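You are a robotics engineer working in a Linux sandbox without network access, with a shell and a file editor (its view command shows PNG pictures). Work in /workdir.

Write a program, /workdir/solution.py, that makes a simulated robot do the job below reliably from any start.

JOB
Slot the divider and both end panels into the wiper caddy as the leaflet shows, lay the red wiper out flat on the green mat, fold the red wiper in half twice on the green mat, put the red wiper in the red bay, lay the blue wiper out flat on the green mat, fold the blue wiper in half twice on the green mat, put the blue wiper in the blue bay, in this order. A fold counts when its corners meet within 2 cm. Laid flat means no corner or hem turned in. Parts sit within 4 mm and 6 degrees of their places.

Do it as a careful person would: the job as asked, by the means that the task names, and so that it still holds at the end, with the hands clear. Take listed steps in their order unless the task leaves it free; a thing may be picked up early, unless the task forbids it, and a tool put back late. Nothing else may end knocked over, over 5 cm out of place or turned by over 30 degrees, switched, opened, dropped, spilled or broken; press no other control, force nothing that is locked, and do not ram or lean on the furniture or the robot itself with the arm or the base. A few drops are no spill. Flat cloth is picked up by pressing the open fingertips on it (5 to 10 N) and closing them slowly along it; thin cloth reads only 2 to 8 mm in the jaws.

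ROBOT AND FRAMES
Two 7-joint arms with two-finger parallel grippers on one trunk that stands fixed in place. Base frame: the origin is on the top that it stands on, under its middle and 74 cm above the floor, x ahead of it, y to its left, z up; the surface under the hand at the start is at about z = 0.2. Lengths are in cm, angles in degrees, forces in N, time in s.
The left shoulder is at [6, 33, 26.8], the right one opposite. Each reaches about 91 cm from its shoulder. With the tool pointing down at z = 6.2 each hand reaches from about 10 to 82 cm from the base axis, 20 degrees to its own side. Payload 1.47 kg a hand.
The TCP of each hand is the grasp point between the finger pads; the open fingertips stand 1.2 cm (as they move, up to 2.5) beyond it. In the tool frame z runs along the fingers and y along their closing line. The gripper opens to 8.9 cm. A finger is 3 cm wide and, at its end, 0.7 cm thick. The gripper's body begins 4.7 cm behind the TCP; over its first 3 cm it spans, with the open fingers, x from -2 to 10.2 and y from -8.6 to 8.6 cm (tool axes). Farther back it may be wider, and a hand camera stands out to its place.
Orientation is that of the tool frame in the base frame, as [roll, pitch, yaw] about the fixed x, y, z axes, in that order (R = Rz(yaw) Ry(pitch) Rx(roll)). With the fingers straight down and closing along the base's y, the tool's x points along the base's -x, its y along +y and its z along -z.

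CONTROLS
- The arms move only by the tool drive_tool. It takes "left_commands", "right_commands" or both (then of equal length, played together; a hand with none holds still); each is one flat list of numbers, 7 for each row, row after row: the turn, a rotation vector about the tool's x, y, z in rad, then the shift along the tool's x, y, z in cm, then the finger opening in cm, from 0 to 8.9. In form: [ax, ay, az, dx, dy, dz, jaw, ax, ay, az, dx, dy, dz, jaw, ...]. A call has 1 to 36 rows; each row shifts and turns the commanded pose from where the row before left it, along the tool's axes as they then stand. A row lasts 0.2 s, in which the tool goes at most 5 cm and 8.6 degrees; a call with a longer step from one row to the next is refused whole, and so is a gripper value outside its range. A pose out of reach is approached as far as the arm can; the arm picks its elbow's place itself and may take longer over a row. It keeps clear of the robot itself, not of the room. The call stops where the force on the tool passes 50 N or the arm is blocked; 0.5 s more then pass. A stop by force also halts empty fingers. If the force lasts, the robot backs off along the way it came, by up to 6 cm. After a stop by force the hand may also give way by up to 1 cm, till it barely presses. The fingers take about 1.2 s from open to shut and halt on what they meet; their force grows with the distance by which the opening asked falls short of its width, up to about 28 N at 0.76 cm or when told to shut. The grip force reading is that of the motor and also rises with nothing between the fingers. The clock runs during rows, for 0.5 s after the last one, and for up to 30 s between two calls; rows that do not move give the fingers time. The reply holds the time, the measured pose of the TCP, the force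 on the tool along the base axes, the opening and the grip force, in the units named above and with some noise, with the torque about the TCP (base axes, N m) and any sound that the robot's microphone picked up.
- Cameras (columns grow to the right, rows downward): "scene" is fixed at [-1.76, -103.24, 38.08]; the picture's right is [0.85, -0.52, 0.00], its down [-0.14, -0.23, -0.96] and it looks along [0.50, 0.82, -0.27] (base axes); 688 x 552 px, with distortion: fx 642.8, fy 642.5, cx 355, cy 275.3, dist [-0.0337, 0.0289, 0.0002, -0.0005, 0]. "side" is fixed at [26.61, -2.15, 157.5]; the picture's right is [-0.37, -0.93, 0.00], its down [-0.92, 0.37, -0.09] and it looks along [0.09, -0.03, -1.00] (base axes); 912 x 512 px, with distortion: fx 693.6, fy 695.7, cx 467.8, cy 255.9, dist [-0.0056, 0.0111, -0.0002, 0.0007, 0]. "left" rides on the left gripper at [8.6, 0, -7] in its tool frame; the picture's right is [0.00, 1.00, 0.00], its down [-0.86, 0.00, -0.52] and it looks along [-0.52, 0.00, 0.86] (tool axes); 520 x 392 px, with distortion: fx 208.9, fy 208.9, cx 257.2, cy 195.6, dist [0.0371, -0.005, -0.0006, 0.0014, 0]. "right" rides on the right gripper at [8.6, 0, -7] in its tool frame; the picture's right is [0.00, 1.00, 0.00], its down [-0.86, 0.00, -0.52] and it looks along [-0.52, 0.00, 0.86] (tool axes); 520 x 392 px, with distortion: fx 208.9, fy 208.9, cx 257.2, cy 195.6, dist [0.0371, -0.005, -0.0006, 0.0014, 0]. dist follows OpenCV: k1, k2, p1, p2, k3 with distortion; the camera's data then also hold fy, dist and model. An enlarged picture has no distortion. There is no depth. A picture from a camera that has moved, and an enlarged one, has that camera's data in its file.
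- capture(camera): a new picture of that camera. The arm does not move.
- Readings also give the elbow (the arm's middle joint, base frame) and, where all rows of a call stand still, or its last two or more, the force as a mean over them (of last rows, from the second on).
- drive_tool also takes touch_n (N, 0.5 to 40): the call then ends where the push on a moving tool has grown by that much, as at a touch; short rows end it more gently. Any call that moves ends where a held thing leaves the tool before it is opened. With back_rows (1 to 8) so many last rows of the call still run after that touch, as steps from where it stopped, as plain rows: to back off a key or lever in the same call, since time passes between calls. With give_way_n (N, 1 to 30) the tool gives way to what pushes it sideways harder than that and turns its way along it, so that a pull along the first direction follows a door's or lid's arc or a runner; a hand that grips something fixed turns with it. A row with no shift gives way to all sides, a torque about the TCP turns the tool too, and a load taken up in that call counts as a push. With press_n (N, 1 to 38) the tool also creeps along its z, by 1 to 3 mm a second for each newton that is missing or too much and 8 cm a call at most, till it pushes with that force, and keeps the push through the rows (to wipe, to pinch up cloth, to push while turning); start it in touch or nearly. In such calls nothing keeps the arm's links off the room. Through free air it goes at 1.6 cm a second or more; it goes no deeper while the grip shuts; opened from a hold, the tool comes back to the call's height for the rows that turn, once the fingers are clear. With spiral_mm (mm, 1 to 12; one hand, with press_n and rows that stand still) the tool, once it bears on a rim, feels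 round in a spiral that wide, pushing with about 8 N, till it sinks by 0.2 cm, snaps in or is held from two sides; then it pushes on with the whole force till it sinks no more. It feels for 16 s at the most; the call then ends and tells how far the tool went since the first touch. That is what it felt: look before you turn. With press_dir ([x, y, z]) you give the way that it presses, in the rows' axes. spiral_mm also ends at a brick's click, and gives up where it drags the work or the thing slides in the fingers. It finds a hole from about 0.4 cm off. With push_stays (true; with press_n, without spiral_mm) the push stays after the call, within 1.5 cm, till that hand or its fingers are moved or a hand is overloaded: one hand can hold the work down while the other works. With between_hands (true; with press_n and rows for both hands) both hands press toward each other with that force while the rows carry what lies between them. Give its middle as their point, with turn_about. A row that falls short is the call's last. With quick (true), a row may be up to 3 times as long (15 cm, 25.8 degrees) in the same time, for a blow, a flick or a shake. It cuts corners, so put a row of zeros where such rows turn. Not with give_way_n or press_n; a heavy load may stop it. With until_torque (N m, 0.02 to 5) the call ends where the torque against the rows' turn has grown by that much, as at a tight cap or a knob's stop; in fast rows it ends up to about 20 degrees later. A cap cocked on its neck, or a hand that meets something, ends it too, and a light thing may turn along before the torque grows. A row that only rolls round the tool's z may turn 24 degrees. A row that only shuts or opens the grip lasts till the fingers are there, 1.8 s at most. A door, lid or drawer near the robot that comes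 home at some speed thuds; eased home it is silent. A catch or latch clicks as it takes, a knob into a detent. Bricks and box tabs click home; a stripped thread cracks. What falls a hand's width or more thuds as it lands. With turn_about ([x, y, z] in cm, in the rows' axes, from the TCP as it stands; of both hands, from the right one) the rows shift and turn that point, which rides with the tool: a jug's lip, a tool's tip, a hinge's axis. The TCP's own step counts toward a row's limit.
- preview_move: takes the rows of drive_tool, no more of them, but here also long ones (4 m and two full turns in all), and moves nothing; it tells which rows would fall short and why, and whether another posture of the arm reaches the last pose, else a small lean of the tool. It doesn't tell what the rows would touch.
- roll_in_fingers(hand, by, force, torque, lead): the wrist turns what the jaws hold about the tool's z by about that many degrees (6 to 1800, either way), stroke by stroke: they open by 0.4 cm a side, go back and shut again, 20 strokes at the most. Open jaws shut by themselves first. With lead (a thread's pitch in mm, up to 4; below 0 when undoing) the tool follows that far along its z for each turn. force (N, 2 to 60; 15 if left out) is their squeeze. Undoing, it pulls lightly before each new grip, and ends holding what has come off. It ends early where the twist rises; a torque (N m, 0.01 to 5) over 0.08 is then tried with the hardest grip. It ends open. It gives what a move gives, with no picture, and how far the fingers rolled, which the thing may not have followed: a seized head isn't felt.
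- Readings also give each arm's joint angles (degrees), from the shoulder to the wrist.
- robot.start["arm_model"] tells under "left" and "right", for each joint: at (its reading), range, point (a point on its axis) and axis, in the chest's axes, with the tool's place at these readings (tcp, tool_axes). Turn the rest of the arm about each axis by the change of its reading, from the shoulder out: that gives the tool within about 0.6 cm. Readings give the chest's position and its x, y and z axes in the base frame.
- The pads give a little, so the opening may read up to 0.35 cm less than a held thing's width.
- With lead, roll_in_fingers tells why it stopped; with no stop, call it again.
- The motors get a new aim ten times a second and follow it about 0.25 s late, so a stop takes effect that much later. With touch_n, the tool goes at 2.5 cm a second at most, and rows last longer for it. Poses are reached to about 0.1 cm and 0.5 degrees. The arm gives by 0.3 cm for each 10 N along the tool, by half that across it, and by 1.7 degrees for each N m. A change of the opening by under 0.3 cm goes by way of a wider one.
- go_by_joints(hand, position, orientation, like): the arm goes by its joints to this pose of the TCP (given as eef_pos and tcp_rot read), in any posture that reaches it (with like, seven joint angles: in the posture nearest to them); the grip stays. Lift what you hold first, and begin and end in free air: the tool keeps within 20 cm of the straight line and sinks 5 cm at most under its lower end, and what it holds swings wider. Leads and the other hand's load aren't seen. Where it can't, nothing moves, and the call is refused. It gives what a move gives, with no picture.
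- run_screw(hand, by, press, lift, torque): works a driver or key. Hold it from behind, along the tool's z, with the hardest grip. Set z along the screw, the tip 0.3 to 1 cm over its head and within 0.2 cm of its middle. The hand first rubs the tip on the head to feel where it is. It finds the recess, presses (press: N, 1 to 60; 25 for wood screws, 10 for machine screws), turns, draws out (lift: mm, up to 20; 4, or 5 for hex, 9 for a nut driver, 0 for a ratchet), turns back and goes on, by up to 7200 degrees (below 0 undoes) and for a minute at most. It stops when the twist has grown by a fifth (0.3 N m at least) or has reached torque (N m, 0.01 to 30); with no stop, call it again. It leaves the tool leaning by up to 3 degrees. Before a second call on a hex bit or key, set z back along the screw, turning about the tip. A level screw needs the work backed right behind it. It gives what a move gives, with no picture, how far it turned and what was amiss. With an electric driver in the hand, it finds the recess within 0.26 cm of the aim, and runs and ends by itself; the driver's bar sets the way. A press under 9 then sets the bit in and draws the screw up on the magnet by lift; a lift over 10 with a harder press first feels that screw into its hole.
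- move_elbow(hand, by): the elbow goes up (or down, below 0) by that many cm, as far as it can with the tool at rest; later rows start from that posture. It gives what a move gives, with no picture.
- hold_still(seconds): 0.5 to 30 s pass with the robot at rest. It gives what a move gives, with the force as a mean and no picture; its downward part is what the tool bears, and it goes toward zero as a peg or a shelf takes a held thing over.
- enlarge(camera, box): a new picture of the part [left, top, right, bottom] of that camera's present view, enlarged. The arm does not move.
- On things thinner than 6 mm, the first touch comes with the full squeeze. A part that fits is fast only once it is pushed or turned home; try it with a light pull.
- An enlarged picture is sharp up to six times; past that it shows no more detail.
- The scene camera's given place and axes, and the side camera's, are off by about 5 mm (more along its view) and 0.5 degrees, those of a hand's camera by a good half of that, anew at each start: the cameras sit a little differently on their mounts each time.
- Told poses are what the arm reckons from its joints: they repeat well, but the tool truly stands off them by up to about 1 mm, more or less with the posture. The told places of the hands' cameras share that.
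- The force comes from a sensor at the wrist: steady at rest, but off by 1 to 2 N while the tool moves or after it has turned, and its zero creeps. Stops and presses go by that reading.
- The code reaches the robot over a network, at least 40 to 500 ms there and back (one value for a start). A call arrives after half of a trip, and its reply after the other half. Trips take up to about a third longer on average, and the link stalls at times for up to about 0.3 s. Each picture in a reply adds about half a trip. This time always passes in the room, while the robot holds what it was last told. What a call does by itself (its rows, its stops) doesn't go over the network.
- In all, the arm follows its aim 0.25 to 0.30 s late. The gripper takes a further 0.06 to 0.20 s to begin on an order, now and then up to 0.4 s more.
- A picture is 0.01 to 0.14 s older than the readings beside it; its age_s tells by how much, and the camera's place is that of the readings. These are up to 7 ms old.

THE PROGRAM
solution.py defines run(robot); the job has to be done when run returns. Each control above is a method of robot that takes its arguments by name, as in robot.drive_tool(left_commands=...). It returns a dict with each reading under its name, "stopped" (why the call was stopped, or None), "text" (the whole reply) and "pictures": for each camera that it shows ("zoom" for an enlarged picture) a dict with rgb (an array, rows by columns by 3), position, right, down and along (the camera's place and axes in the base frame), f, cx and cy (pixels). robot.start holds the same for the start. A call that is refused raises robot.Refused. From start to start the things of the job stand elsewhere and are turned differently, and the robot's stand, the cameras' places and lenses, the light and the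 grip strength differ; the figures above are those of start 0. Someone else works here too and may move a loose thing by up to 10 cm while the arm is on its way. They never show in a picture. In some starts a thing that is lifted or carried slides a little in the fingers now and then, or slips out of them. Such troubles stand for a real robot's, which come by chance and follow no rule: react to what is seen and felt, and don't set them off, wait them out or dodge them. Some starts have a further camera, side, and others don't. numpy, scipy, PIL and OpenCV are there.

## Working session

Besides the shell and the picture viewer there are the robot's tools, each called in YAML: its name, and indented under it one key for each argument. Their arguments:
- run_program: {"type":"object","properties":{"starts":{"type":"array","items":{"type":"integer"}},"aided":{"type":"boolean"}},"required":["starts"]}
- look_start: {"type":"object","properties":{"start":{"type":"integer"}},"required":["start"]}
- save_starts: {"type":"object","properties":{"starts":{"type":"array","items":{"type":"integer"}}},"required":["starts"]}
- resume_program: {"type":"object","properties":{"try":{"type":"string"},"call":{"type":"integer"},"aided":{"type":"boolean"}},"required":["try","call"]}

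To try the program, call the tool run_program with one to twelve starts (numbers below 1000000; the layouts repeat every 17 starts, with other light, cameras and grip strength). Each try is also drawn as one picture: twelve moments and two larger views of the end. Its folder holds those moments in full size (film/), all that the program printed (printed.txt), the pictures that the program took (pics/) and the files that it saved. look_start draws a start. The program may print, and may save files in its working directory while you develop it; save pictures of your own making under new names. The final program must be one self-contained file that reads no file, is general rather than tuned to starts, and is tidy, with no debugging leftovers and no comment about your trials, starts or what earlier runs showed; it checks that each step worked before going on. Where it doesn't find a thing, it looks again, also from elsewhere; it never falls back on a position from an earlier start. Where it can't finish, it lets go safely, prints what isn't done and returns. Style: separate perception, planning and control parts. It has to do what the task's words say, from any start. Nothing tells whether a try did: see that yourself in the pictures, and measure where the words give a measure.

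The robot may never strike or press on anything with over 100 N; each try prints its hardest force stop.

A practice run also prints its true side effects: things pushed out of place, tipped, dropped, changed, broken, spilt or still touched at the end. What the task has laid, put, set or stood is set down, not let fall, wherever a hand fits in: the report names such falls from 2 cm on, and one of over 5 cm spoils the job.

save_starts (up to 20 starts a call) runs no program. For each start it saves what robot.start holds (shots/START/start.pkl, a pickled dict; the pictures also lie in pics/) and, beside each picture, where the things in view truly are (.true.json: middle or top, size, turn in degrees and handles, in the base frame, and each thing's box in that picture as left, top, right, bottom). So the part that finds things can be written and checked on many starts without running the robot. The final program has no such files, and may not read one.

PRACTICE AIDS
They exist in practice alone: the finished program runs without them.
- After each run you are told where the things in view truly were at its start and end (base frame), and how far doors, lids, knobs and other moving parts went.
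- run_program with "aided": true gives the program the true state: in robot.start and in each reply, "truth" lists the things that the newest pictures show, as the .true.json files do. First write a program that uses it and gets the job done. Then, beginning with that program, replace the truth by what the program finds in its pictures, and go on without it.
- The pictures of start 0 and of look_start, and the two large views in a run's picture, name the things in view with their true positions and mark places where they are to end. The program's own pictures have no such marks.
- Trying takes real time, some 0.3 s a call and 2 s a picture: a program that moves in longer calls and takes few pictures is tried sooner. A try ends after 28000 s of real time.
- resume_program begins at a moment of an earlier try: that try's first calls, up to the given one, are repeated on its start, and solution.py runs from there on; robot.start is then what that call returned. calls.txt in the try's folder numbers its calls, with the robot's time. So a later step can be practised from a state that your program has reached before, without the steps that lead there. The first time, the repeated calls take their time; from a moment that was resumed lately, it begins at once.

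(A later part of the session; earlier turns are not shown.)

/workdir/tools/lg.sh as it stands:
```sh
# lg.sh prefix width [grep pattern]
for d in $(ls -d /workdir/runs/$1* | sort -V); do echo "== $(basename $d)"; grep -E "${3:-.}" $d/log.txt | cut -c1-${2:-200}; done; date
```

View /workdir/v/a.png

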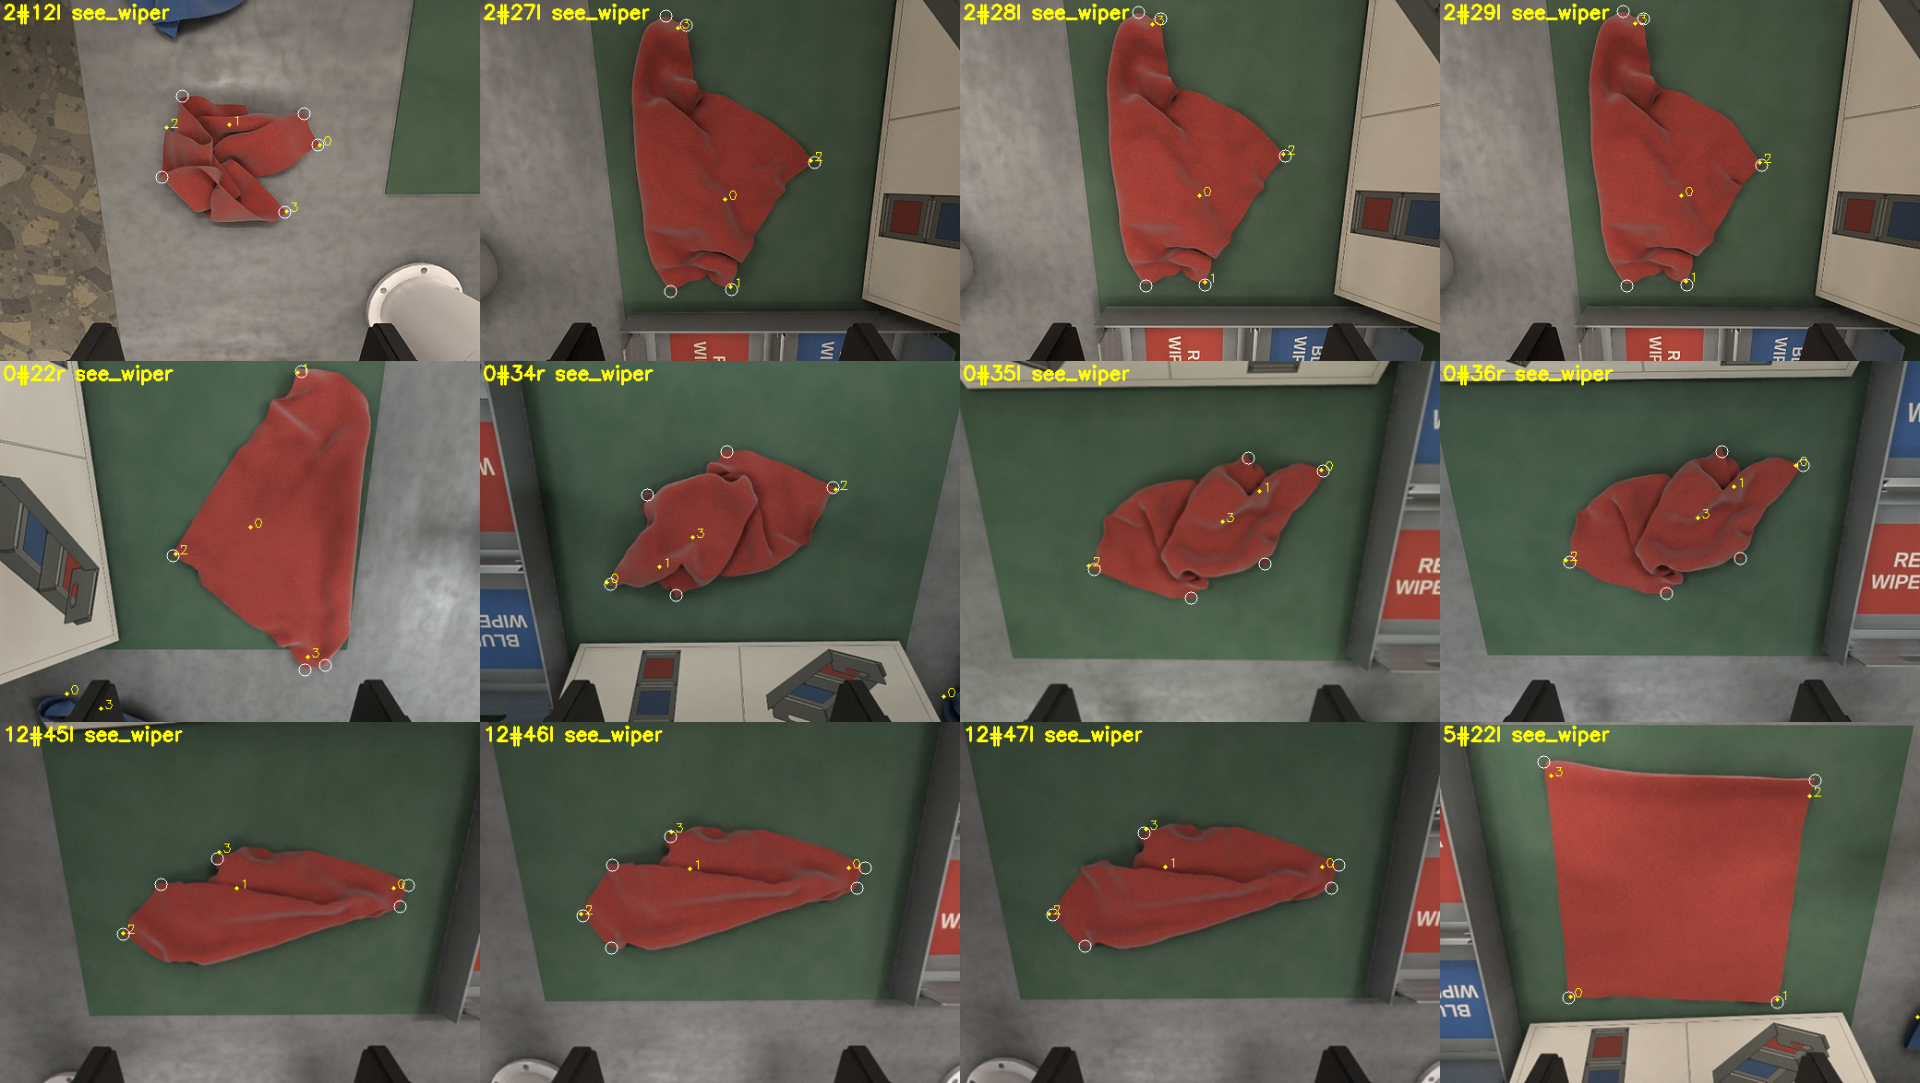

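```bash
cd /workdir; for s in 1 9 14 8; do sh tools/lg.sh 025_start$s 170 | grep -v 'File\|^    \w\|\^\^\|survey\|UTC' | sed 's/; the commanded pose is now the measured one//; s/stopped in //' | head -34; done 2>&1 | grep -v '^ *[0-9.]* *TROUBLE in insert' | cut -c1-150; ls runs/025_start1/film
```

```text
== 025_start1
  45.8   look_over_mat [21.3, 48.5] -0.0 room 14.8 spot [36.1, 20.1] [('end panel', 0.66, [39.6, 22.1]), ('divider', 0.65, [33.3, 17.5]), ('end panel'
  45.8 > insert divider 0.0
  56.9   inspect #8 right 0.66 err [-0.07, -0.03] 0.2 grip [33.3, 17.5, 4.9, -89.8, 0.0, 0.0, 3.0]
  74.9   seat off [0.01, 0.03, 0.1]
  77.4 > insert end panel 17.8
  81.3   inspect #9 right 0.65 err [-0.1, -0.11] 0.0 grip [39.6, 22.1, 6.7, -100.6, 11.8, -2.2, 3.0]
 131.0   TROUBLE in seat the panel does not go into its slot
 131.0 > let_go
 131.0       ! row 11 (right hand): the held thing left the tool
 142.5 > insert end panel 17.8
 151.4   look_over_mat [21.3, 49.0] -0.4 room 14.9 spot [36.0, 20.3] [('end panel', 0.65, [24.4, 17.3]), ('end panel', 0.34, [46.2, 4.9]), ('end panel
 156.5   inspect #12 right 0.18 err [-2.25, 1.26] 3.4 grip [46.2, 4.9, 6.7, -178.9, 0.0, -0.0, 3.0]
 156.5 > let_go
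 156.5 > insert end panel 17.8
 167.4   look_over_mat [21.3, 49.0] -0.3 room 14.9 spot [36.0, 20.3] [('end panel', 0.65, [24.3, 17.4]), ('end panel', 0.35, [46.3, 4.8])]
 172.6   inspect #15 right 0.16 err [-2.23, 1.69] -0.5 grip [46.3, 4.8, 6.7, -179.5, 0.0, -0.0, 3.0]
 172.6 > let_go
 172.6 > insert end panel 17.8
 183.4   look_over_mat [21.3, 49.0] -0.3 room 14.9 spot [36.1, 20.3] [('end panel', 0.66, [24.4, 17.3]), ('end panel', 0.34, [46.5, 4.8]), ('end panel
 188.6   inspect #18 right 0.18 err [-2.31, 1.27] 3.2 grip [46.5, 4.8, 6.7, -178.8, 0.0, -0.0, 3.0]
 188.6 > let_go
 188.6 Traceback (most recent call last):
<run_path>.Trouble: the end panel has been moved
 188.6 end; real 254
== 025_start12
  32.0   look_over_mat [21.3, 28.5] -0.1 room 15.6 spot [36.9, 0.1] [('end panel', 0.72, [42.7, 2.0]), ('end panel', 0.65, [30.1, 3.2]), ('divider', 0
  32.0 > insert divider 0.0
  42.3   inspect #8 right 0.51 err [0.07, 0.13] 0.2 grip [10.4, -6.5, 4.9, -104.4, 0.0, -0.0, 3.0]
  59.1   seat off [0.07, 0.01, 0.2]
== 025_start9
   0.0       ! head pan, tilt: [-14.5, 60.1]
   8.0       ! head pan, tilt: [-14.5, 60.1]
  11.0       ! head pan, tilt: [-14.5, 60.1]
  15.1       ! head pan, tilt: [-14.5, 60.1]
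  16.2       ! head pan, tilt: [-14.5, 60.1]
  20.8       ! head pan, tilt: [-14.5, 60.1]
  21.8       ! head pan, tilt: [-14.5, 60.1]
  26.3       ! head pan, tilt: [-14.5, 60.1]
  27.3       ! head pan, tilt: [-14.5, 60.1]
  29.6       ! head pan, tilt: [-14.5, 60.1]
  34.6       ! head pan, tilt: [-14.5, 60.1]
  35.7       ! head pan, tilt: [-14.5, 60.1]
  39.4       ! head pan, tilt: [-14.5, 60.1]
  40.4       preview: left hand would fall short: row 3, 4 (row 3: the arm would meet the other arm; short by 1.1 cm and 15.0 degrees; no clear postur
  40.4       ! head pan, tilt: [-14.5, 60.1]
  45.3       ! head pan, tilt: [-14.5, 60.1]
  46.3   look_over_mat [15.1, 3.7] 9.5 room 14.5 spot [31.9, -8.9] [('end panel', 0.65, [40.6, -19.0]), ('end panel', 0.64, [18.0, -23.1]), ('end pane
  46.3 > insert divider 0.0
  46.3       ! head pan, tilt: [-14.5, 60.1]
  52.6       ! head pan, tilt: [-14.5, 60.1]
  55.5       ! head pan, tilt: [-14.5, 60.1]
  56.6       ! head pan, tilt: [-14.5, 60.1]
  61.1       ! head pan, tilt: [-14.5, 60.1]
  62.2   look_over_mat [16.3, 3.5] -0.1 room 16.1 spot [32.4, -11.7] [('end panel', 0.69, [40.7, -19.1]), ('divider', 0.63, [26.8, -29.5]), ('end pane
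  62.2       ! head pan, tilt: [-14.5, 60.1]
  67.2       ! head pan, tilt: [-14.5, 60.1]
  68.3   inspect #10 right 0.67 err [0.0, 0.08] -0.7 grip [26.8, -29.5, 4.9, -250.4, -0.0, -0.0, 3.0]
  68.3       ! head pan, tilt: [-14.5, 60.1]
  70.5       ! head pan, tilt: [-14.5, 60.1]
  74.8       ! head pan, tilt: [-14.5, 60.1]
  76.5       ! head pan, tilt: [-14.5, 60.1]
  77.7       ! head pan, tilt: [-14.5, 60.1]
  81.4       ! head pan, tilt: [-14.5, 60.1]
== 025_start14
  32.8   look_over_mat [21.8, 8.9] -0.3 room 16.1 spot [37.8, -6.5] [('end panel', 0.6, [47.9, -15.7]), ('end panel', 0.56, [20.7, -15.9]), ('divider'
  32.8 > insert divider 0.0
  44.6   inspect #8 right 0.63 err [0.18, -0.06] -0.7 grip [34.5, -25.0, 4.9, -99.6, 0.0, -0.0, 3.0]
  52.3       ! row 8 (right hand): the held thing left the tool
  54.4 > let_go
  56.9 > insert divider 0.0
  64.5   look_over_mat [21.4, 9.3] -0.3 room 16.2 spot [37.6, -6.1] [('divider', 0.67, [34.4, -24.8]), ('end panel', 0.66, [48.0, -15.5]), ('end panel
  70.0   inspect #11 right 0.66 err [0.1, -0.06] -0.1 grip [34.4, -24.8, 4.9, -99.2, 0.0, -0.0, 3.0]
  77.8       ! row 7 (right hand): the held thing left the tool
  79.8 > let_go
  82.5 > insert divider 0.0
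  90.0   look_over_mat [21.4, 9.3] -0.3 room 16.2 spot [37.6, -6.1] [('divider', 0.68, [34.4, -24.8]), ('end panel', 0.64, [48.0, -15.5]), ('end panel
  96.1   inspect #14 right 0.63 err [0.12, -0.06] 0.3 grip [34.4, -24.8, 4.9, -99.1, 0.0, -0.0, 3.0]
 139.4   TROUBLE in seat the panel does not go into its slot
 139.4 > let_go
 150.8 > insert divider 0.0
 158.8   look_over_mat [21.4, 9.3] -0.3 room 16.2 spot [37.6, -6.1] [('end panel', 0.66, [47.9, -15.5]), ('divider', 0.63, [37.3, -6.1]), ('end panel'
 164.7   inspect #17 right 0.65 err [0.14, -0.16] -0.3 grip [37.3, -6.1, 4.9, -89.9, 0.0, 0.0, 3.0]
 172.4       ! heard: thud | row 16 (right hand): the held thing left the tool
 176.1 > let_go
 178.4 Traceback (most recent call last):
<run_path>.Trouble: row 16 (right hand): the held thing left the tool
 178.4 end; real 244
== 025_start8
  32.2   look_over_mat [21.3, 18.6] -0.1 room 16.1 spot [37.4, -0.0] [('end panel', 0.72, [44.5, -19.0]), ('divider', 0.67, [33.0, -12.2]), ('end pane
  32.2 > insert divider 0.0
  43.3   inspect #8 right 0.65 err [-0.01, -0.09] -0.0 grip [33.0, -12.2, 4.9, -90.8, 0.0, -0.0, 3.0]
  55.4       ! row 1 (right hand): the held thing left the tool
  56.2   TROUBLE in seat row 1 (right hand): the held thing left the tool
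  56.2 > let_go
  59.9 > insert divider 0.0
  70.4   look_over_mat [21.4, 18.9] -0.6 room 16.1 spot [37.3, -0.1] [('end panel', 0.68, [44.4, -19.0]), ('end panel', 0.64, [21.3, -14.9])]
  80.7   look_over_mat [21.3, 18.7] -0.1 room 16.2 spot [37.5, -0.0] [('end panel', 0.69, [44.4, -19.1]), ('end panel', 0.64, [21.3, -14.9])]
  96.6   look_over_mat [21.3, 18.9] -0.1 room 16.1 spot [37.4, -0.0] [('end panel', 0.7, [44.5, -19.0]), ('end panel', 0.63, [21.2, -14.8])]
  96.6 > let_go
  96.6 > insert divider 0.0
 107.0   look_over_mat [21.3, 18.7] -0.1 room 16.1 spot [37.4, -0.0] [('end panel', 0.71, [44.4, -19.1]), ('end panel', 0.66, [21.4, -15.0])]
 117.3   look_over_mat [21.3, 18.7] -0.1 room 16.2 spot [37.5, -0.0] [('end panel', 0.68, [44.5, -19.1]), ('end panel', 0.65, [21.3, -14.9])]
 133.0   look_over_mat [21.3, 18.9] -0.1 room 16.1 spot [37.4, -0.0] [('end panel', 0.71, [44.4, -19.0]), ('end panel', 0.64, [21.3, -14.9])]
 133.0 > let_go
 133.0 > insert divider 0.0
 143.2   look_over_mat [21.3, 18.7] -0.1 room 16.2 spot [37.5, -0.0] [('end panel', 0.71, [44.5, -19.0]), ('end panel', 0.66, [21.3, -14.9])]
 153.6   look_over_mat [21.3, 18.7] -0.1 room 16.2 spot [37.5, -0.0] [('end panel', 0.69, [44.4, -19.1]), ('end panel', 0.64, [21.3, -14.9])]
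 169.4   look_over_mat [21.3, 18.9] -0.1 room 16.1 spot [37.4, -0.0] [('end panel', 0.71, [44.4, -19.1]), ('end panel', 0.64, [21.3, -14.9])]
 169.4 > let_go
 169.4 Traceback (most recent call last):
<run_path>.Trouble: no standing divider was found
 169.4 end; real 218
00_0s.png
01_15s.png
02_31s.png
03_45s.png
04_63s.png
05_80s.png
06_94s.png
07_111s.png
08_126s.png
09_141s.png
10_172s.png
11_189s.png
```

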